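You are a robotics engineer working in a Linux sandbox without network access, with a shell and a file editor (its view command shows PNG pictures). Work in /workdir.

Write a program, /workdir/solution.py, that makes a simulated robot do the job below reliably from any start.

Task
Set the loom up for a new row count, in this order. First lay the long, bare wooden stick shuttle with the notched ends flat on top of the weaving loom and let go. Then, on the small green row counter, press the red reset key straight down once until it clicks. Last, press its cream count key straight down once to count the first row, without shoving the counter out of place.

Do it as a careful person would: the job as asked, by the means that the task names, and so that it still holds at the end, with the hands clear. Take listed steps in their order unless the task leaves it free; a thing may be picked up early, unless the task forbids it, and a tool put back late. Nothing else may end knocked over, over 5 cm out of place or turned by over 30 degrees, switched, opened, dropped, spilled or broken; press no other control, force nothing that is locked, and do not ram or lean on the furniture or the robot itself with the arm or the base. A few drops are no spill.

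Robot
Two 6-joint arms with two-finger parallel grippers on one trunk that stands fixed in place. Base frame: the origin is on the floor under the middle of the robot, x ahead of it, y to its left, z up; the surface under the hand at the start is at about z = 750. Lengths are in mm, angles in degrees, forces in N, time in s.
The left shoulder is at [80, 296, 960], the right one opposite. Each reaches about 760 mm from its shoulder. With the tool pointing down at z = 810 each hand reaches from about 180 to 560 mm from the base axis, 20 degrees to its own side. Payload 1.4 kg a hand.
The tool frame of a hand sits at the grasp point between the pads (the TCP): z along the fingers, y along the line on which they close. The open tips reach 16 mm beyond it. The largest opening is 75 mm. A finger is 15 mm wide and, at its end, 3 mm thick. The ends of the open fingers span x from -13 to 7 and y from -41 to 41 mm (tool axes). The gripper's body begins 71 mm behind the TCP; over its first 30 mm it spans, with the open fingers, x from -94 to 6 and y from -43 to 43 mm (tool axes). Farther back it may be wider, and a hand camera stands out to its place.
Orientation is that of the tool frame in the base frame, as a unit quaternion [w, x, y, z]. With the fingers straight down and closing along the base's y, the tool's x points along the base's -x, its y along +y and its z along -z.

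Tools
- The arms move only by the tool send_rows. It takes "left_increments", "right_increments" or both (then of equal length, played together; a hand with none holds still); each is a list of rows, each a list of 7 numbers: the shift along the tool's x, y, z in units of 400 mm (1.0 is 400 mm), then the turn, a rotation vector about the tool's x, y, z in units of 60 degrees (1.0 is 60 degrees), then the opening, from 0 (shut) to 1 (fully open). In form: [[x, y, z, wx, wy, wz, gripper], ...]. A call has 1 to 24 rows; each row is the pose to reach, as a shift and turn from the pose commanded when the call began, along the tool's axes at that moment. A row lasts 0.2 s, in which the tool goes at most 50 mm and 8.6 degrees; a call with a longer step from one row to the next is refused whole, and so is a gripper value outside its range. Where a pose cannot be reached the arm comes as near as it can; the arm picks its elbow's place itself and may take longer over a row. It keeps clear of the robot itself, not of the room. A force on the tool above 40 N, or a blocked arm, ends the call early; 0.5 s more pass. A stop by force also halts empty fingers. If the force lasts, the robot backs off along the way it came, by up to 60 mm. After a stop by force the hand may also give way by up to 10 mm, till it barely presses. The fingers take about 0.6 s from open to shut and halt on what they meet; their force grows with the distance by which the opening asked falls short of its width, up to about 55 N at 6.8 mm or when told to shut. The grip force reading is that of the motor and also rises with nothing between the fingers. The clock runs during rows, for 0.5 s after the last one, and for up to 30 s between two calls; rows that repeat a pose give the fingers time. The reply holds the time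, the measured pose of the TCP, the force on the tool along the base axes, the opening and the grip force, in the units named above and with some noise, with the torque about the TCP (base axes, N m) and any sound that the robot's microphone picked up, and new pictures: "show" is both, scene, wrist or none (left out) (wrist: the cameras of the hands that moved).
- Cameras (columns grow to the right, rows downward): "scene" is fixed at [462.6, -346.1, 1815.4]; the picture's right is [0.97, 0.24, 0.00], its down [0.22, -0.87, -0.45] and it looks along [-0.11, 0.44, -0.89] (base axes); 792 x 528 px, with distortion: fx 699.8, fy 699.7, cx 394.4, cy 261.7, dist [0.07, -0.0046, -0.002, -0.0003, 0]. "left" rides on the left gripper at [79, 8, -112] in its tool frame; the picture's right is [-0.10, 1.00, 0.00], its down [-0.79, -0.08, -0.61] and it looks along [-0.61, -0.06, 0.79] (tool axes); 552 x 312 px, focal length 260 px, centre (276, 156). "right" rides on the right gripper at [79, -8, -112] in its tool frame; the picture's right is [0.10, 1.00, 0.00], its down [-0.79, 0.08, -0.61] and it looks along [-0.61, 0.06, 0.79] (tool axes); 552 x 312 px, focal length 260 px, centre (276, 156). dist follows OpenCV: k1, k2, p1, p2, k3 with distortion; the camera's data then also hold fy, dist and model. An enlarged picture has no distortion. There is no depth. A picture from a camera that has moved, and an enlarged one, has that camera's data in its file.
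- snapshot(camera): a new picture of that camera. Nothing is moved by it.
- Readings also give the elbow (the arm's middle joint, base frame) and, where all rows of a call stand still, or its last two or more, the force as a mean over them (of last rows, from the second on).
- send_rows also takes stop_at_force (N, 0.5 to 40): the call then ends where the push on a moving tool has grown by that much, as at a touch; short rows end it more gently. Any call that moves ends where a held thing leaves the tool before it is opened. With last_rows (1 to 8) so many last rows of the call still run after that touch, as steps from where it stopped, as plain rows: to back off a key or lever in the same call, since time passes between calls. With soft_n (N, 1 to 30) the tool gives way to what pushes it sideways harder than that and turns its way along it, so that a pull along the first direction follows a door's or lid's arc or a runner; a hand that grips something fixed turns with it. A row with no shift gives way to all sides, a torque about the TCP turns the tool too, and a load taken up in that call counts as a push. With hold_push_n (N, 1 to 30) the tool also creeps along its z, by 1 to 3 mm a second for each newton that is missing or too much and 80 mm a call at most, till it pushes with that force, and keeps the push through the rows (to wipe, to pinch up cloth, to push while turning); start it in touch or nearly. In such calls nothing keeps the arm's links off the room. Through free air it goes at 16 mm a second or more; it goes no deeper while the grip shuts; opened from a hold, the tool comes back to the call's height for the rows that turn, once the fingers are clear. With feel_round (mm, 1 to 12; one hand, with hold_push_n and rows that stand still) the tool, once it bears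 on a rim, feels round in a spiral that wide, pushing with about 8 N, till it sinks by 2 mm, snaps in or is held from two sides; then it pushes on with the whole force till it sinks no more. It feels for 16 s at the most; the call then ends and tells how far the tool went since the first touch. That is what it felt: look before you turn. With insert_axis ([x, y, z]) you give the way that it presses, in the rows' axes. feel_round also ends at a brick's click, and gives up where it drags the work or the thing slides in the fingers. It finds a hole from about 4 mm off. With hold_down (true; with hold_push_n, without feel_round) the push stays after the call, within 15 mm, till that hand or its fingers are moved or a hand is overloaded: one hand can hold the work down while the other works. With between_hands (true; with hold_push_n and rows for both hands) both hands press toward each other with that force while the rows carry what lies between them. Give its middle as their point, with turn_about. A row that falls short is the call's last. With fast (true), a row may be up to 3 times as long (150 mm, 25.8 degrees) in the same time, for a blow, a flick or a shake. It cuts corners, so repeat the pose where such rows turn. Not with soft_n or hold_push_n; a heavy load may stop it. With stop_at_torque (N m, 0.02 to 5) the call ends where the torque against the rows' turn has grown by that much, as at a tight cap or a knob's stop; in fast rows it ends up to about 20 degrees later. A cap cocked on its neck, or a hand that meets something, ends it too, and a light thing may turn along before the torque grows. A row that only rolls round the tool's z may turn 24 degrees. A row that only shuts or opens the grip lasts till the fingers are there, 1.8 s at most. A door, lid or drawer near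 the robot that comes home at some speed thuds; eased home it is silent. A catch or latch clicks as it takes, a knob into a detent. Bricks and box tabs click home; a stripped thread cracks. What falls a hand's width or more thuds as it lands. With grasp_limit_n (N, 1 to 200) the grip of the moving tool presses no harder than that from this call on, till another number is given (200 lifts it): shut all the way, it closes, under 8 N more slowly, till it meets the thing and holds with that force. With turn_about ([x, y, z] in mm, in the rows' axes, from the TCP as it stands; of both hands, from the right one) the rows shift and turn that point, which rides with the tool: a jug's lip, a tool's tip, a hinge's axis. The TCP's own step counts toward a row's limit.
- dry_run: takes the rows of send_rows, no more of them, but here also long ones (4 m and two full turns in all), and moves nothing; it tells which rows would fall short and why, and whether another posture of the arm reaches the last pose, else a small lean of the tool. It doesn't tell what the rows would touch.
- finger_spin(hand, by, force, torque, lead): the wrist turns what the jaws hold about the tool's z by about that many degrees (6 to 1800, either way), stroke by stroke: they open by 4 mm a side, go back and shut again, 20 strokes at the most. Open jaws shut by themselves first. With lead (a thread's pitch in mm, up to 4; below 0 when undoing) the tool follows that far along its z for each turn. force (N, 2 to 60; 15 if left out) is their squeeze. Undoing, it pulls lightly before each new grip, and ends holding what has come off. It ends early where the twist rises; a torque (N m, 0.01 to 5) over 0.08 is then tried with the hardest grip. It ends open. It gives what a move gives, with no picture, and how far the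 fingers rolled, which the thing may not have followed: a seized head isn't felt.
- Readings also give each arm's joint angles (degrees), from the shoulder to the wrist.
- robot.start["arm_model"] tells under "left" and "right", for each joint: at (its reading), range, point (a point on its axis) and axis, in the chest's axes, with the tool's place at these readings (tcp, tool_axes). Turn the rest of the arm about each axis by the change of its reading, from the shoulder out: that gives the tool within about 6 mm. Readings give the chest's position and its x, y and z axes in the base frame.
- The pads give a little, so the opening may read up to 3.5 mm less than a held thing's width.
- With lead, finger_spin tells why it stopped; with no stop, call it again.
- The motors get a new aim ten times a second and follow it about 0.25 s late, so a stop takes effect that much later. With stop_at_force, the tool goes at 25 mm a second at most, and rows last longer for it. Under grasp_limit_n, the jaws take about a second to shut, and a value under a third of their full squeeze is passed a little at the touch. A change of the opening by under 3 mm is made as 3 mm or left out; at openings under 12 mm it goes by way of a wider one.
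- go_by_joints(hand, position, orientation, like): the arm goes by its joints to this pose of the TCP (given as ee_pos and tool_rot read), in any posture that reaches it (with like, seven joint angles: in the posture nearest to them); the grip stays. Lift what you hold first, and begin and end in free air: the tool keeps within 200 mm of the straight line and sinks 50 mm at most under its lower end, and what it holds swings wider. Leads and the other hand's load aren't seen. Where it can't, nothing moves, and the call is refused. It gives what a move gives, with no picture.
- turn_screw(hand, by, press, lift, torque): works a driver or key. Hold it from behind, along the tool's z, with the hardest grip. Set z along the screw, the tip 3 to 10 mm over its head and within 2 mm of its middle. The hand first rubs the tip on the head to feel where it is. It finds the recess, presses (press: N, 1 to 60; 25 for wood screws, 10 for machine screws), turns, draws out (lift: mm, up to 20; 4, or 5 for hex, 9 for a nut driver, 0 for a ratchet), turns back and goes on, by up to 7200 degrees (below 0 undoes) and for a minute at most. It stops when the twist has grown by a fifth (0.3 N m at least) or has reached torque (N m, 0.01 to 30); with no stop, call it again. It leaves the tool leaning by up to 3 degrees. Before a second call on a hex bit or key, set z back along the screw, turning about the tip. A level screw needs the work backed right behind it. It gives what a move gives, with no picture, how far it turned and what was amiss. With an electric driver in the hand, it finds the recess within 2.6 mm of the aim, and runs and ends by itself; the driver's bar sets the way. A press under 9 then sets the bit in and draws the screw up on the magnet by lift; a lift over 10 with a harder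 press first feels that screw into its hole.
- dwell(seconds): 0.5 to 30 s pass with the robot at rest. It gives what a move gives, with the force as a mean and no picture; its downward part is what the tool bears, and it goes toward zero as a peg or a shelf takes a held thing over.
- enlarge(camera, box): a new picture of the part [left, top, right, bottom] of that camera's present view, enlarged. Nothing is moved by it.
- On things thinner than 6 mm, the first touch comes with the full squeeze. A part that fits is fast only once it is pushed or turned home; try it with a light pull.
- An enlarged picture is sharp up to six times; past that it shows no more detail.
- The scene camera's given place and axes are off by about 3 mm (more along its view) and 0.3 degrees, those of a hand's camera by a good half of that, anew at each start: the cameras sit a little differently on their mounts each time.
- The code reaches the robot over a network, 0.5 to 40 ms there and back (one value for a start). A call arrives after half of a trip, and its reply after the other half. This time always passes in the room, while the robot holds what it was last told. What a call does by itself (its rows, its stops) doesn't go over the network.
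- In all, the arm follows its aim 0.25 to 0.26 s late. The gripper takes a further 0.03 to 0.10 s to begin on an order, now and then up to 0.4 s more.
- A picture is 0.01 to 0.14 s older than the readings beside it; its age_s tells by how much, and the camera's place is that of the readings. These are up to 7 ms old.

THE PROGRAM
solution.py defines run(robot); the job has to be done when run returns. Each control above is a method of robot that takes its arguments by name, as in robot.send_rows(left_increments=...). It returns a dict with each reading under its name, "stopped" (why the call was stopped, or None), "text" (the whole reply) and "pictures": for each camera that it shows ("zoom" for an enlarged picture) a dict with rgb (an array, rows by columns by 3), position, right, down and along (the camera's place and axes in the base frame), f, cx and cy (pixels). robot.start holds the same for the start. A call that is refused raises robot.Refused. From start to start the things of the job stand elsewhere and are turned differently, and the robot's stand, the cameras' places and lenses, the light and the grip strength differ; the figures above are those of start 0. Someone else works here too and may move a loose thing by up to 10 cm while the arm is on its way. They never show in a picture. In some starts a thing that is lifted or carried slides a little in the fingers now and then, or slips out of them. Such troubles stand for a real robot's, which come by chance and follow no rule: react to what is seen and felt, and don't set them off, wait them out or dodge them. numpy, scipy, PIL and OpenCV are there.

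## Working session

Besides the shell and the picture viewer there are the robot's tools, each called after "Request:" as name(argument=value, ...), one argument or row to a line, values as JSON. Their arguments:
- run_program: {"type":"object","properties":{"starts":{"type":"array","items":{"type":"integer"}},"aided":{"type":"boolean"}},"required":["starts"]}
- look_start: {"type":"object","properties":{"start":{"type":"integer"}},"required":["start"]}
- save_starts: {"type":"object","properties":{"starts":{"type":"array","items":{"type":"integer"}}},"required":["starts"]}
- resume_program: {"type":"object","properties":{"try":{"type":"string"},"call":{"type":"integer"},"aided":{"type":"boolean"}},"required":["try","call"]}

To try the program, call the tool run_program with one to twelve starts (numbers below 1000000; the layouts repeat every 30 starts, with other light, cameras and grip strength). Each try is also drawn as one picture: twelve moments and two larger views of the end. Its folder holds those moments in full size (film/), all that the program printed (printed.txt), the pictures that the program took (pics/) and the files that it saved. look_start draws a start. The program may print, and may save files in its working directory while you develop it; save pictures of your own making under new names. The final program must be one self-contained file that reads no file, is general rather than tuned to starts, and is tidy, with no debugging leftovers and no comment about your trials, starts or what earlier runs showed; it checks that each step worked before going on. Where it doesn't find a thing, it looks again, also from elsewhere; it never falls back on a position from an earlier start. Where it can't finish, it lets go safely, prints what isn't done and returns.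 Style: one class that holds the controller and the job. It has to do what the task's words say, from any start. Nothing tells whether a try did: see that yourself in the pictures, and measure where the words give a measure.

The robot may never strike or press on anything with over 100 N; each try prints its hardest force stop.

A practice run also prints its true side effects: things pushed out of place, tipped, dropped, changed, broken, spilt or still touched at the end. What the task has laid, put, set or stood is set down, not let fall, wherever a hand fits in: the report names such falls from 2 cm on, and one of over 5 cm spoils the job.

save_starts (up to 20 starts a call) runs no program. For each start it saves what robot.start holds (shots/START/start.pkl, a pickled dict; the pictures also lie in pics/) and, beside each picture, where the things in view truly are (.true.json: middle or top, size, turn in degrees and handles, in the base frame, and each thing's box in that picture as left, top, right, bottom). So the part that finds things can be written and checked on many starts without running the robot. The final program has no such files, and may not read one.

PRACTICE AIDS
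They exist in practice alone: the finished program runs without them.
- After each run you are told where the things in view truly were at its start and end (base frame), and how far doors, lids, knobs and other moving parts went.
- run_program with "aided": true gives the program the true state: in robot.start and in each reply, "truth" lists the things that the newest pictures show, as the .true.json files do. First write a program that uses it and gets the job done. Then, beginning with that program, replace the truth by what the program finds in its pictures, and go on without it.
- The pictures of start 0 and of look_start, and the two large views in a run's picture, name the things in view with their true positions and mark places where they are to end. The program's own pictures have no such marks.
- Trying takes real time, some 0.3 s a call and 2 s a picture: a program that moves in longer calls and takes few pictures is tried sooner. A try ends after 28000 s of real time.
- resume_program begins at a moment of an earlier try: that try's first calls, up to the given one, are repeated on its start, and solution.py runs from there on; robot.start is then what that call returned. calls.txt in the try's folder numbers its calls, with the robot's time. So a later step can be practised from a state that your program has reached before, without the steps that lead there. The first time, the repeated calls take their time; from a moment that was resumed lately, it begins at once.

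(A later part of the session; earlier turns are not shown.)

```bash
cd /workdir; cut -c1-200 runs/$(ls runs | tail -1)/trace.txt | head -150
```

```text
    #1 t3.1 l n12 [232.9, 539.8, 959.9] F[5.1, 4.6, 1.1] w74.9  
    #2 t6.1 r n12 [229.2, -539.8, 962.6] F[-0.7, 3.7, 0.5] w74.9  
    #3 snapshot scene [([509.0, -38.0, 753.0], -177.0, 0)]
find_loom () -> ([483.1, 251.1, 774.0] R[-14.5, 0.0, 0.0]) [1.3s]
    #4 enlarge scene [([509.0, -38.0, 753.0], -177.0, 0)]
find_shuttle () -> ([494.8, -29.1, 757.0] R[3.0, 0.0, -0.0]) [4.8s]
    #5 enlarge scene [([509.0, -38.0, 753.0], -177.0, 0)]
    #6 enlarge scene [([509.0, -38.0, 753.0], -177.0, 0)]
plan  -> (([494.8, -29.1, 757.0] R[3.0, 0.0, -0.0]) (0 20) ([505.3, 257.2, 781.0] R[75.5, 0.0, 0.0])) [0.3s]
    #7 t19.6 l n18 [395.8, -31.9, 874.2] F[-4.1, 5.4, -0.6] w45.8  
    #8 snapshot left [([509.0, -38.0, 753.0], -177.0, 0)]
take_fix (left) -> True [2.2s]
   fix [-12.8, 10.8, -4.6, 0.3, -0.1, -2.0]
sight_shuttle (left ([494.8, -29.1, 757.0] R[3.0, 0.0, -0.0]) 6) -> ([494.4, -28.7, 757.0] R[3.0, 0.0, 0.0]) [2.5s]
    #9 t23.7 l n5 [502.6, -40.0, 832.5] F[-4.5, 4.4, 1.8] w45.8  ["left hand out of reach, approached as far as the arm can: row 5 (row 5: the arm can't take that pose from this posture; short by 8.0 
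    #10 t25.0 l n3 [501.2, -34.4, 796.3] F[-2.5, 2.0, -0.5] w45.8  
    #11 t25.7 l n1 [507.2, -36.5, 802.8] F[3.4, -3.8, -0.7] w45.8  
    #12 t26.4 l n1 [505.4, -34.7, 796.2] F[3.2, -4.5, -0.6] w45.8  
hover (left ([494.1, -28.7, 766.9] R[-177.0, 20.0, -180.0]) 26) -> True [0.0s]
    #13 snapshot left [([509.0, -38.0, 753.0], -177.0, 0)]
take_fix (left) -> True [1.3s]
   fix [-13.9, 8.9, -4.5, 0.5, -0.0, -2.1]
sight_shuttle (left ([494.4, -28.7, 757.0] R[3.0, 0.0, 0.0]) 3) -> ([494.9, -29.0, 757.0] R[2.9, 0.0, 0.0]) [1.7s]
    #14 t28.8 l n1 [510.5, -39.4, 802.3] F[-5.1, 3.5, 1.4] w45.8  
    #15 t29.7 l n2 [504.4, -35.4, 780.2] F[-8.0, 6.7, -0.1] w45.8  
    #16 t30.6 l n1 [510.2, -39.1, 784.1] F[7.3, -6.2, -1.1] w45.8  
    #17 t31.4 l n1 [508.6, -37.7, 786.0] F[-7.8, 5.4, 1.6] w45.8  
hover (left ([494.6, -29.0, 766.9] R[-177.1, 20.0, -180.0]) 13) -> True [0.0s]
    #18 t32.1 l n1 [507.0, -36.4, 776.0] F[-6.8, 5.6, 0.3] w45.8  
    #19 t32.8 l n1 [509.0, -37.3, 778.0] F[0.5, -1.0, 0.2] w45.8  
    #20 t33.5 l n1 [510.1, -39.0, 777.5] F[1.3, -1.2, 0.7] w45.8  
    #21 t34.3 l n1 [508.7, -37.5, 769.4] F[4.2, -3.9, 1.6] w45.8  
    #22 t35.0 l n1 [508.7, -37.4, 769.4] F[7.1, -6.0, 0.9] w45.8  
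    #23 t35.7 l n1 [508.6, -37.6, 769.2] F[-2.3, 1.5, 0.9] w45.8  
touch_down (left ([494.6, -29.0, 766.9] R[-177.1, 20.0, -180.0])) -> -2.39 [0.1s]
    #24 t37.2 l n4 [508.5, -37.2, 769.2] F[2.1, -2.2, 1.9] w26.2  ['left_mean force: [0.11, -0.72, 1.42]', 'right_mean force: [-0.36, 1.27, 0.21]']
pick (left ([494.8, -29.1, 757.0] R[3.0, 0.0, -0.0]) (0 20)) -> ([3.1, 0.0, 9.4] R[180.0, -20.0, 180.0]) [4.4s]
    #25 t38.8 l n5 [505.3, -34.5, 812.5] F[-2.2, 1.8, -1.2] w26.2  ["left hand out of reach, approached as far as the arm can: row 5 (row 5: the arm can't take that pose from this posture; short by 14
    #26 t39.6 l n2 [508.3, -37.5, 828.5] F[0.0, -0.6, -0.4] w26.2  ["left hand out of reach, approached as far as the arm can: row 1 (row 1: the arm can't take that pose from this posture; short by 5.
    #27 t40.3 l n1 [503.2, -32.3, 814.4] F[2.1, -1.6, -1.6] w26.2  ["left hand out of reach, approached as far as the arm can: row 1 (row 1: the arm can't take that pose from this posture; short by 4.
    #28 snapshot left [([504.0, -32.0, 798.0], -177.0, 1)]
sight_held (left ([3.1, 0.0, 9.4] R[180.0, -20.0, 180.0])) -> (([-14.5, -0.1, 15.9] R[-179.8, -23.2, -179.1]) cam) [0.2s]
    #29 t42.3 l n6 [503.8, 52.2, 830.9] F[8.5, -6.0, -0.3] w26.2  
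    #30 t44.0 l n6 [511.8, 142.5, 832.0] F[-0.9, -0.3, -1.1] w26.2  
    #31 t45.7 l n6 [514.8, 234.3, 831.5] F[6.2, -2.1, -0.6] w26.2  
    #32 snapshot left [([514.0, 234.0, 818.0], -104.0, 2)]
sight_held (left ([-14.5, -0.1, 15.9] R[-179.8, -23.2, -179.1])) -> (([-16.1, 1.2, 16.6] R[-179.7, -23.2, -180.0]) cam) [0.3s]
take_fix (left) -> False [1.3s]
carry (left ([3.1, 0.0, 9.4] R[180.0, -20.0, 180.0]) ([505.3, 257.2, 781.0] R[75.5, 0.0, 0.0])) -> ([-16.1, 1.2, 16.6] R[-179.7, -23.2, -180.0]) [2.0s]
    #33 t48.3 l n2 [514.2, 232.5, 827.1] F[-9.7, 3.2, 0.1] w26.2  
    #34 t49.2 l n2 [512.4, 232.2, 814.5] F[-3.7, 1.9, 0.6] w26.2  
    #35 t49.9 l n1 [512.7, 231.9, 809.1] F[-3.7, 2.8, -0.1] w26.2  
hover (left ([501.2, 236.2, 790.0] R[-104.2, 23.2, -179.9]) 14) -> True [0.0s]
    #36 snapshot left [([511.0, 234.0, 796.0], -103.0, 1)]
sight_held (left ([-16.1, 1.2, 16.6] R[-179.7, -23.2, -180.0])) -> (([-11.6, 1.7, 14.1] R[-179.6, -22.9, 179.4]) cam) [0.3s]
    #37 t50.9 l n1 [516.4, 233.6, 805.3] F[-9.8, 2.3, 0.4] w26.2  
    #38 t51.7 l n1 [517.0, 233.7, 803.0] F[-1.6, 0.4, 0.4] w26.2  
hover (left ([503.1, 241.1, 789.4] R[-104.3, 22.9, 179.6]) 9) -> True [0.0s]
    #39 t52.4 l n1 [520.3, 232.6, 801.0] F[-1.7, -0.3, 2.3] w26.2  
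    #40 t53.1 l n1 [519.3, 233.9, 796.8] F[-0.5, -0.4, 1.4] w26.2  
    #41 t53.8 l n1 [517.7, 235.0, 793.7] F[0.3, -0.7, 1.6] w26.2  
    #42 t54.5 l n1 [517.4, 234.8, 792.3] F[0.6, -0.7, 2.0] w26.2  
    #43 t55.3 l n1 [516.0, 235.1, 788.7] F[-5.7, 1.2, 0.9] w26.2  
    #44 t56.0 l n1 [516.2, 235.2, 787.0] F[-0.2, -1.3, 2.1] w26.2  
touch_down (left ([503.1, 241.1, 789.4] R[-104.3, 22.9, 179.6])) -> -5.55 [0.1s]
    #45 t57.5 l n4 [516.1, 235.1, 787.0] F[-0.1, -0.7, 1.2] w50.4  ['left_mean force: [-0.58, -0.23, 1.55]', 'right_mean force: [-0.53, 1.07, 0.15]']
    #46 t58.9 l n4 [511.6, 236.7, 812.8] F[-0.2, -1.0, -2.7] w50.4  
    #47 t59.8 l n2 [515.9, 235.2, 827.9] F[7.6, -1.7, -1.7] w50.4  
lay (left ([-16.1, 1.2, 16.6] R[-179.7, -23.2, -180.0]) ([505.3, 257.2, 781.0] R[75.5, 0.0, 0.0])) -> True [0.5s]
    #48 t60.7 l n2 [515.7, 235.5, 867.0] F[0.2, -0.2, -2.5] w50.4  
    #49 t63.6 l n11 [237.6, 542.0, 962.7] F[0.0, -1.3, -0.7] w50.4  
    #50 snapshot scene [([515.0, 235.0, 774.0], -104.0, 1)]
find_loom () -> ([483.1, 250.9, 774.0] R[-14.5, 0.0, 0.0]) [1.4s]
    #51 enlarge scene [([515.0, 235.0, 774.0], -104.0, 1)]
find_shuttle () -> ([501.7, 239.2, 778.2] R[77.0, -7.3, -0.2]) [5.0s]
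lies_on_warp (([501.7, 239.2, 778.2] R[77.0, -7.3, -0.2])) -> True [0.0s]
    #52 snapshot scene [([515.0, 235.0, 774.0], -104.0, 1)]
find_counter ((120 920 -520 620)) -> ([277.8, -70.4, 767.0] R[-1.5, -0.0, 0.0]) [2.7s]
    #53 enlarge scene [([515.0, 235.0, 774.0], -104.0, 1)]
    #54 t78.1 r n15 [289.2, -50.7, 888.2] F[-1.2, -2.0, 1.0] w0.0  
    #55 snapshot right [([515.0, 235.0, 774.0], -104.0, 1)]
take_fix (right) -> True [2.9s]
   fix [-17.8, 9.5, -2.0, 1.7, 1.5, -5.5]
find_counter ((147.79 407.79 -200.40 59.60)) -> ([278.2, -69.7, 767.0] R[-0.7, 0.0, -0.0]) [0.3s]
    #56 enlarge right [([515.0, 235.0, 774.0], -104.0, 1)]
sight_counter (right ([277.8, -70.4, 767.0] R[-1.5, -0.0, 0.0]) True) -> (([278.8, -69.8, 764.6] R[-0.4, 0.0, -0.0]) cam) [3.5s]
    #57 t82.5 r n2 [308.8, -55.1, 839.3] F[-1.5, -3.0, 1.1] w0.0  
    #58 t83.6 r n3 [306.5, -58.3, 819.9] F[-1.2, 0.7, 2.0] w0.0  
    #59 t84.4 r n1 [307.5, -59.9, 812.5] F[0.4, 1.2, 1.5] w0.0  
    #60 t85.1 r n1 [307.1, -61.3, 808.8] F[-3.5, -3.1, 1.6] w0.0  
    #61 t85.8 r n1 [309.4, -59.3, 808.4] F[0.0, 0.9, 1.9] w0.0  
hover (right ([289.9, -49.8, 786.1] R[-145.0, 0.0, -180.0]) 20) -> True [0.0s]
    #62 snapshot right [([515.0, 235.0, 774.0], -104.0, 1)]
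    #63 enlarge right [([515.0, 235.0, 774.0], -104.0, 1)]
sight_counter (right ([278.8, -69.8, 764.6] R[-0.4, 0.0, -0.0])) -> (([278.5, -68.8, 763.9] R[-0.7, 0.1, 0.0]) cam) [0.3s]
    #64 t87.1 r n2 [309.9, -57.7, 801.4] F[-1.8, 0.3, 2.0] w0.0  
    #65 t87.8 r n1 [308.4, -59.2, 796.8] F[-2.8, -1.8, 2.4] w0.0  
    #66 t88.5 r n1 [308.0, -58.1, 794.3] F[-0.9, -0.9, 1.9] w0.0  
hover (right ([289.8, -49.0, 785.4] R[-145.0, 0.0, -180.0]) 6) -> True [0.0s]
    #67 t89.2 r n1 [308.4, -58.2, 792.6] F[-0.2, 0.4, 1.9] w0.0  
    #68 t90.0 r n1 [308.3, -58.7, 791.2] F[-1.0, -0.6, 2.4] w0.0  
    #69 t90.7 r n1 [308.4, -58.5, 789.3] F[2.6, 2.2, 2.7] w0.0  ['heard: click']
    #70 t91.4 r n1 [303.2, -64.4, 809.8] F[-3.1, -1.4, -3.4] w0.0  
    #71 t92.1 r n1 [310.4, -57.5, 823.8] F[3.2, 4.7, -2.7] w0.0  
    #72 snapshot right [([515.0, 235.0, 774.0], -104.0, 1)]
    #73 enlarge right [([515.0, 235.0, 774.0], -104.0, 1)]
sight_counter (right ([278.5, -68.8, 763.9] R[-0.7, 0.1, 0.0])) -> (([279.0, -68.8, 763.9] R[-0.6, 0.1, 0.0]) cam) [0.2s]
press (right ([278.8, -69.8, 764.6] R[-0.4, 0.0, -0.0]) reset) -> ([279.0, -68.8, 763.9] R[-0.6, 0.1, 0.0]) [0.7s]
    #74 t93.3 r n2 [309.4, -88.0, 839.4] F[4.9, 4.8, -1.5] w0.0  
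    #75 t94.4 r n3 [308.9, -89.4, 828.6] F[0.1, 0.7, 2.5] w0.0  
    #76 t95.3 r n2 [306.6, -92.1, 814.7] F[-5.2, -3.5, 2.1] w0.0  
    #77 t96.0 r n1 [307.9, -91.5, 811.0] F[-1.9, -0.2, 0.8] w0.0  
    #78 t96.8 r n1 [308.5, -91.0, 808.9] F[0.1, 0.7, 1.9] w0.0  
hover (right ([289.9, -82.9, 785.4] R[-145.0, 0.0, -180.0]) 20) -> True [0.0s]
    #79 snapshot right [([515.0, 235.0, 774.0], -104.0, 1)]
    #80 enlarge right [([515.0, 235.0, 774.0], -104.0, 1)]
sight_counter (right ([279.0, -68.8, 763.9] R[-0.6, 0.1, 0.0])) -> (([278.1, -69.7, 762.9] R[-0.5, 0.1, 0.1]) cam) [0.2s]
    #81 t97.9 r n2 [307.8, -92.7, 799.3] F[-0.9, 0.5, 2.0] w0.0  
    #82 t98.6 r n1 [307.2, -92.7, 796.2] F[0.4, 0.4, 1.1] w0.0  
    #83 t99.4 r n1 [306.8, -93.6, 792.5] F[-0.5, -0.9, 1.3] w0.0  
hover (right ([289.0, -83.8, 784.3] R[-145.0, 0.0, -180.0]) 6) -> True [0.0s]
    #84 t100.1 r n1 [306.5, -93.6, 790.1] F[1.0, 1.3, 1.9] w0.0  
    #85 t100.8 r n1 [306.6, -93.7, 788.7] F[1.2, 1.3, 2.4] w0.0  ['heard: click']
    #86 t101.5 r n1 [301.4, -97.4, 812.1] F[-0.5, -0.3, -3.2] w0.0  
    #87 t102.2 r n1 [307.6, -93.6, 821.4] F[-0.4, 0.0, -2.7] w0.0  
    #88 snapshot right [([515.0, 235.0, 774.0], -104.0, 1)]
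    #89 enlarge right [([515.0, 235.0, 774.0], -104.0, 1)]
sight_counter (right ([278.1, -69.7, 762.9] R[-0.5, 0.1, 0.1])) -> (([277.9, -70.0, 762.6] R[-0.5, 0.1, 0.1]) cam) [0.3s]
press (right ([279.0, -68.8, 763.9] R[-0.6, 0.1, 0.0]) count) -> ([277.9, -70.0, 762.6] R[-0.5, 0.1, 0.1]) [0.6s]
    #90 t103.5 r n2 [308.0, -93.8, 867.1] F[0.8, -0.6, -2.3] w0.0  
    #91 t107.0 r n14 [236.2, -547.9, 959.5] F[-0.5, 2.5, -2.9] w0.0  
```

```bash
cd /workdir && wc -l dev/p1.py dev/p2.py dev/dbg.py && cat dev/p1.py
```

```text
  311 dev/p1.py
  544 dev/p2.py
   45 dev/dbg.py
  900 total
"""Lay the stick shuttle on the loom, reset the row counter and count the first row.

Lengths are in mm and angles in degrees. A pose is a pair (position, rotation matrix). Things are
placed in the base frame as the scene camera sees it. The motors' readings are off from that frame,
so each hand is tied to it by matching the table's wood grain in its own camera.
"""
import itertools

import cv2
import numpy as np
from scipy import ndimage
from scipy.spatial.transform import Rotation

UP = np.array([0.0, 0.0, 1.0])
TABLE_Z = 750.0
WORK_AREA = (120, 920, -520, 620)  # x from, x to, y from, y to

# The shuttle, about the middle of its top face, x along it.
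SHUTTLE_THICK = 7.0
SHUTTLE_WIDTH = 28.0
SHUTTLE_HALF = 123.0
SHUTTLE_END = [(118, -14), (123, -8), (108, 0), (123, 8), (118, 14)]

# The loom, about its middle, x along the warp. Bars are (x, y, length in x, length in y).
WARP_Z = TABLE_Z + 24.0
LOOM_HALF = (250.0, 168.0)
LOOM_BARS = [(0, 160, 496, 16), (0, -160, 496, 16), (226, 0, 30, 320), (-226, 0, 30, 320),
             (127, 0, 30, 376), (170, 0, 15, 320), (-164, 0, 15, 320)]
BARE_WARP = (-35.0, 95.0, -65.0, 98.0)  # x from, x to, y from, y to

# The row counter, about the middle of its top face. Keys are (x, y, radius).
COUNTER_Z = TABLE_Z + 17.0
KEYS = {"reset": (11.0, 20.0, 6.0), "count": (11.0, -14.0, 9.5)}
KEY_HEIGHT = 5.5
DISPLAY = (-20.0, -6.0, -20.0, 20.0)  # x from, x to, y from, y to

# The robot.
JOINTS = [0, 1, 3, 4, 5, 6]
MAX_OPENING = 75.0
TIP = np.array([0.0, 0.0, 16.0])  # middle of the fingers' end face, tool frame
TIP_EDGE = np.array([5.5, 0.0, 16.0])  # its edge on the camera's side
PARK = {"left": ((230, 540, 960), 30), "right": ((230, -540, 960), -30)}
CARRY_Z = TABLE_Z + 62.0  # of the shuttle's underside, clear of the heddle bar


class LoomJob:
    """The robot's controller and the job."""

    def __init__(self, robot):
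        self.robot = robot
        self.now = robot.start
        self.rng = np.random.default_rng(0)
        self.opening = {hand: self.now[hand + "_grip_width"] for hand in PARK}
        self.fixes = {hand: [] for hand in PARK}
        self.grain_map = self.bare_map = self.loom = None

    # ---------------------------------------------------------------- geometry

    @staticmethod
    def turn(vector):
        return Rotation.from_rotvec(vector, degrees=True).as_matrix()

    @staticmethod
    def turn_of(matrix):
        return Rotation.from_matrix(matrix).as_rotvec(degrees=True)

    @staticmethod
    def heading(rot):
        return np.degrees(np.arctan2(rot[1, 0], rot[0, 0]))

    def tool_down(self, yaw, pitch=0.0):
        """Fingers down, the camera looking toward yaw, the tips swung that way by pitch."""
        return self.turn(yaw * UP) @ self.turn([0, -pitch, 0]) @ np.diag([-1.0, 1.0, -1.0])

    def search(self, score, spread, start=None, rounds=14, tries=400):
        """Cross-entropy search. score(samples, stage) goes from coarse (0) to fine (1)."""
        mean = np.zeros(len(spread)) if start is None else start
        cov = np.diag(np.square(spread, dtype=float))
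        for i in range(rounds):
            samples = self.rng.multivariate_normal(mean, cov, tries * (3 if i < 3 else 1))
            best = samples[np.argsort(-score(samples, i / (rounds - 1)))[:30]]
            cov = 0.3 * cov + 0.7 * (best - mean).T @ (best - mean) / len(best)
            mean = best.mean(0)
        return mean

    # ---------------------------------------------------------------- pictures

    @staticmethod
    def project(cam, points):
        """Array indices (column, row) of points in a camera's picture."""
        d = np.asarray(points, float) - cam["position"]
        depth = np.maximum(d @ cam["along"], 1e-3)
        x, y = d @ cam["right"] / depth, d @ cam["down"] / depth
        if cam.get("dist") is not None:
            k1, k2, p1, p2, k3 = cam["dist"]
            r2 = np.minimum(x * x + y * y, 2.0)
            gain = 1 + k1 * r2 + k2 * r2 ** 2 + k3 * r2 ** 3
            x, y = (x * gain + 2 * p1 * x * y + p2 * (r2 + 2 * x * x),
                    y * gain + p1 * (r2 + 2 * y * y) + 2 * p2 * x * y)
        pixels = np.stack([cam["cx"] + cam["f"] * x, cam["cy"] + cam.get("fy", cam["f"]) * y], -1)
        return np.clip(pixels - 0.5, -1e4, 1e4)

    @staticmethod
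    def grid(area, z, step=1.0):
        x, y = np.meshgrid(np.arange(area[0], area[1], step), np.arange(area[2], area[3], step),
                           indexing="ij")
        return np.dstack([x, y, np.full_like(x, z)])

    def rectify(self, cam, points):
        """The picture's colours at a grid of points, and which of the points are in view."""
        pixels = self.project(cam, points).astype(np.float32)
        rows, columns = cam["rgb"].shape[:2]
        seen = ((pixels >= 1) & (pixels <= [columns - 2, rows - 2])).all(-1)
        rgb = cv2.remap(cam["rgb"], pixels[..., 0], pixels[..., 1], cv2.INTER_CUBIC)
        return rgb.astype(np.float32), seen

    @staticmethod
    def blur(image, sigma):
        return cv2.GaussianBlur(image.astype(np.float32), (0, 0), sigma)

    @staticmethod
    def paleness(rgb):
        """High on pale wood and white yarn, low on the orange table and on dark things."""
        rgb = rgb.astype(np.float32)
        low, high = rgb.min(-1), rgb.max(-1)
        return low / (high + 10) * np.clip((high - 50) / 110, 0, 1)

    def is_table(self, rgb):
        """Where a rectified picture shows bare table, also under a sheen."""
        r, g, b = np.moveaxis(self.blur(rgb, 0.8) + 4, -1, 0)
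        usual = cv2.medianBlur(np.uint8(np.clip(b / r, 0, 1) * 255), 75) / 255
        return (r > 50) & (b / r < np.clip(usual + 0.17, 0.55, 0.8)) & (0.3 * r < g) & (g < 0.88 * r)

    def grain(self, rgb, valid):
        """The table's wood grain at even contrast, and the mask where it shows."""
        mask = ndimage.binary_erosion(valid & self.is_table(rgb), iterations=3).astype(np.float32)

        def smooth(image, sigma):
            return self.blur(image * mask, sigma) / (self.blur(mask, sigma) + 1e-4)

        level = np.log(rgb[..., 1] + 10)
        detail = smooth(level, 1) - smooth(level, 5)
        return detail / np.sqrt(smooth(detail ** 2, 8) + 0.004 ** 2) * mask, mask

    # ---------------------------------------------------------------- finding things

    @staticmethod
    def polygon(corners, counts):
        """Points along an anticlockwise polygon's sides and their outward normals."""
        corners = np.array([(x, y, 0.0) for x, y in corners])
        points, normals = [], []
        for a, b, count in zip(corners, np.roll(corners, -1, 0), counts):
            points += [a + (i + 0.5) / count * (b - a) for i in range(count)]
            normals += [np.cross(b - a, UP) / np.linalg.norm(b - a)] * count
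        return np.array(points), np.array(normals)

    def fit_outline(self, cam, light, outline, pose, spread, reaches, pivot=(0, 0, 0)):
        """Fit an outline that is lighter inside than outside to a picture, starting from pose.

        spread says how far it may shift along its own axes and turn about them at pivot. Gives the
        pose and which of the outline's points lie on an edge.
        """
        spread = np.array(spread, float)
        fine = max(reaches[1], 0.8 * np.linalg.norm(pose[0] - cam["position"]) / cam["f"])

        def poses(samples):
            turns = self.turn(samples[:, 3:])
            return pose[0] + (samples[:, :3] + pivot - turns @ pivot) @ pose[1].T, pose[1] @ turns

        def edges(samples, reach):
            middles, rots = poses(samples)
            sides = []
            for offset in (-reach, reach):
                points = (outline[0] + offset * outline[1]) @ rots.transpose(0, 2, 1)
                pixels = self.project(cam, points + middles[:, None])
                sides.append(ndimage.map_coordinates(light, [pixels[..., 1], pixels[..., 0]],
                                                     order=1, cval=np.nan))
            return np.clip(np.nan_to_num(sides[0] - sides[1]), -0.1, 0.4) * (sides[0] > 0.42)

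        def score(samples, stage):
            reach = np.interp(stage, [0, 0.6], [reaches[0], fine])
            return edges(samples, reach).mean(1) - 0.0015 * np.square(samples / spread).sum(1)

        best = self.search(score, spread, rounds=18)[None]
        middles, rots = poses(best)
        return (middles[0], rots[0]), edges(best, 1.7 * fine)[0] > 0.08

    def fit_shuttle(self, cam, pose, spread, pivot=(0, 0, 0)):
        """The shuttle's pose near a guess, and how much of its sides and of its ends shows."""
        outline = self.polygon([(x * s, y * s) for s in (1, -1) for x, y in SHUTTLE_END],
                               [2, 4, 4, 2, 30] * 2)
        pale = self.blur(self.paleness(cam["rgb"]), 0.7)
        pose, shows = self.fit_outline(cam, pale, outline, pose, spread, (6.0, 1.5), pivot)
        at_end = np.abs(outline[1][:, 0]) > 0.1
        return pose, shows[~at_end].mean(), shows[at_end].mean()

    def fit_counter(self, cam, pose, spread):
        """The counter's pose near a guess, from its keys and display; None if they don't show."""
        x0, x1, y0, y1 = DISPLAY
        parts = [self.polygon([(x0, y0), (x1, y0), (x1, y1), (x0, y1)], [4, 10, 4, 10])]
        angles = np.radians(np.arange(0, 360, 12))
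        normals = np.stack([np.cos(angles), np.sin(angles), 0 * angles], 1)
        for x, y, radius in KEYS.values():
            away = normals @ (pose[1].T @ (pose[0] - cam["position"]) + [x, y, 0]) > 0
            heights = np.where(away, KEY_HEIGHT - 1, 0.5)
            parts.append(([x, y, 0] + radius * normals + heights[:, None] * UP, normals))
        outline = [np.vstack(column) for column in zip(*parts)]
        red = self.blur(cam["rgb"][..., 0], 0.8)
        column, row = self.project(cam, pose[0] + pose[1] @ [*KEYS["count"][:2], 0])
        white = ndimage.map_coordinates(ndimage.maximum_filter(red, 41), [[row], [column]], order=0)
        pose, shows = self.fit_outline(cam, red / max(white[0], 60), outline, pose, spread, (3.0, 0.7))
        shares = [part.mean() for part in np.split(shows, [len(parts[0][0]), -len(angles)])]
        return pose if min(shares) > 0.5 and np.mean(shares) > 0.7 else None

    def match_turned(self, image, draw, size, yaws, step):
        """Best places (score, x, y, yaw) of a drawn template in a map, one for each yaw."""
        half = int(size / step)
        padded = cv2.copyMakeBorder(image, half, half, half, half, cv2.BORDER_CONSTANT, value=0)
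        local = self.grid((-half * step, half * step + 1, -half * step, half * step + 1), 0, step)
        found = []
        for yaw in yaws:
            x, y, _ = np.moveaxis(local @ self.turn(yaw * UP), -1, 0)
            response = draw(x, y, lambda mask: cv2.matchTemplate(
                padded, (mask / mask.sum()).astype(np.float32), cv2.TM_CCORR))
            for _ in range(2):
                i, j = np.unravel_index(response.argmax(), response.shape)
                found.append((response[i, j], WORK_AREA[0] + i * step, WORK_AREA[2] + j * step, yaw))
                response[max(i - half // 3, 0):i + half // 3, max(j - half // 3, 0):j + half // 3] = -1
        return sorted(found, reverse=True)

    def find_loom(self, cam):
        """The loom's pose, from the pattern of its pale bars."""
        def bars(x, y, margin):
            return np.any([(np.abs(x - bx) < lx / 2 + margin) & (np.abs(y - by) < ly / 2 + margin)
                           for bx, by, lx, ly in LOOM_BARS], 0)

        def draw(x, y, mean_under):
            return mean_under(bars(x, y, 0)) - mean_under(bars(x, y, 20) & ~bars(x, y, 6))

        rgb, seen = self.rectify(cam, self.grid(WORK_AREA, WARP_Z, 2.0))
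        pale = self.paleness(rgb) * seen
        coarse = cv2.resize(pale, None, fx=0.5, fy=0.5, interpolation=cv2.INTER_AREA)
        _, x, y, yaw = self.match_turned(coarse, draw, 330, range(-180, 180, 3), 4.0)[0]
        local = self.grid((-275, 275, -215, 215), 0, 5.0).reshape(-1, 3)
        inside = local[bars(*local.T[:2], 0)][::3]
        beside = local[bars(*local.T[:2], 14) & ~bars(*local.T[:2], 3)][::3]

        def score(samples, _stage):
            rots = self.turn((yaw + samples[:, 2:]) * UP).transpose(0, 2, 1)
            origin = samples[:, None, :2] + [x - WORK_AREA[0], y - WORK_AREA[2]]
            means = [ndimage.map_coordinates(
                pale, np.moveaxis((points @ rots)[..., :2] + origin, -1, 0) / 2, order=1).mean(1)
                for points in (inside, beside)]
            return means[0] - means[1]

        best = self.search(score, [4, 4, 1.5], rounds=6, tries=120)
        if score(best[None], 1)[0] < 0.12:
            return None
        return np.array([x + best[0], y + best[1], WARP_Z]), self.turn((yaw + best[2]) * UP)

    def shuttle_candidates(self, cam):
        """Poses and scores of the pale strips of the shuttle's size, the likeliest first."""
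        def draw(x, y, mean_under):
            along = np.abs(x) < 105
            sides = [mean_under(along & (np.abs(y - s * 23) < 5)) for s in (1, -1)]
            ends = [mean_under((np.abs(x - s * 134) < 7) & (np.abs(y) < 12)) for s in (1, -1)]
            strip = np.min([mean_under((np.abs(x - s) < 35) & (np.abs(y) < 10))
                            for s in (-70, 0, 70)], 0)
            return np.minimum(strip - np.max(sides + ends, 0), 0.3) + 0.2 * (
                strip - np.mean(sides + ends, 0))

        top = TABLE_Z + SHUTTLE_THICK
        rgb, seen = self.rectify(cam, self.grid(WORK_AREA, top, 2.5))
        kept = []
        for _, x, y, yaw in self.match_turned(self.paleness(rgb) * seen, draw, 150,
                                              range(-90, 90, 3), 2.5):
            if len(kept) < 8 and all(np.hypot(x - p[0], y - p[1]) > 35 for p, _ in kept):
                kept.append((np.array([x, y, top]), self.turn(yaw * UP)))
        fits = [self.fit_shuttle(cam, pose, [6, 3, 0.2, 0.2, 0.2, 2]) for pose in kept]
        return sorted(fits, key=lambda fit: -fit[1] - fit[2])

    def find_counter(self, cam, area):
        """The counter's pose: a red disc in a green ring, with the cream key and display by it."""
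        points = self.grid(area, COUNTER_Z + 3)
        rgb, seen = self.rectify(cam, points)
        r, g, _ = np.moveaxis(self.blur(rgb, 0.7), -1, 0)
        redness = (r - g) / (r + g + 10) * seen
        distance = np.hypot(*np.mgrid[-12:13, -12:13])
        disc, ring = distance < 5, (distance > 8) & (distance < 12)
        response = (cv2.filter2D(np.clip(redness / 0.2, 0, 1), -1, disc / disc.sum())
                    * cv2.filter2D(np.clip(-redness / 0.06, 0, 1), -1, ring / ring.sum()))
        face = self.grid((-22, 22, -32, 32), 0, 2.0).reshape(-1, 3)
        x, y, radius = KEYS["count"]
        light = np.hypot(face[:, 0] - x, face[:, 1] - y) < radius
        light |= (face[:, 0] > DISPLAY[0]) & (face[:, 0] < DISPLAY[1]) & (abs(face[:, 1]) < DISPLAY[3])
        reset = np.array([*KEYS["reset"][:2], 0])
        rots = self.turn(np.arange(0, 360, 4)[:, None] * UP)
        whiteness = rgb.min(-1)
        for _ in range(3):
            i, j = np.unravel_index(response.argmax(), response.shape)
            if response[i, j] < 0.15:
                break
            response[max(i - 12, 0):i + 12, max(j - 12, 0):j + 12] = 0
            cells = ((face - reset) @ rots.transpose(0, 2, 1))[..., :2] + [i, j]
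            values = ndimage.map_coordinates(whiteness, np.moveaxis(cells, -1, 0), order=1)
            rot = rots[np.argmax(values[:, light].mean(1) - values[:, ~light].mean(1))]
            pose = self.fit_counter(cam, (points[i, j] - 3 * UP - rot @ reset, rot),
                                    [2, 2, 0.3, 0.2, 0.2, 4])
            if pose is not None:
                return pose
        return None
```

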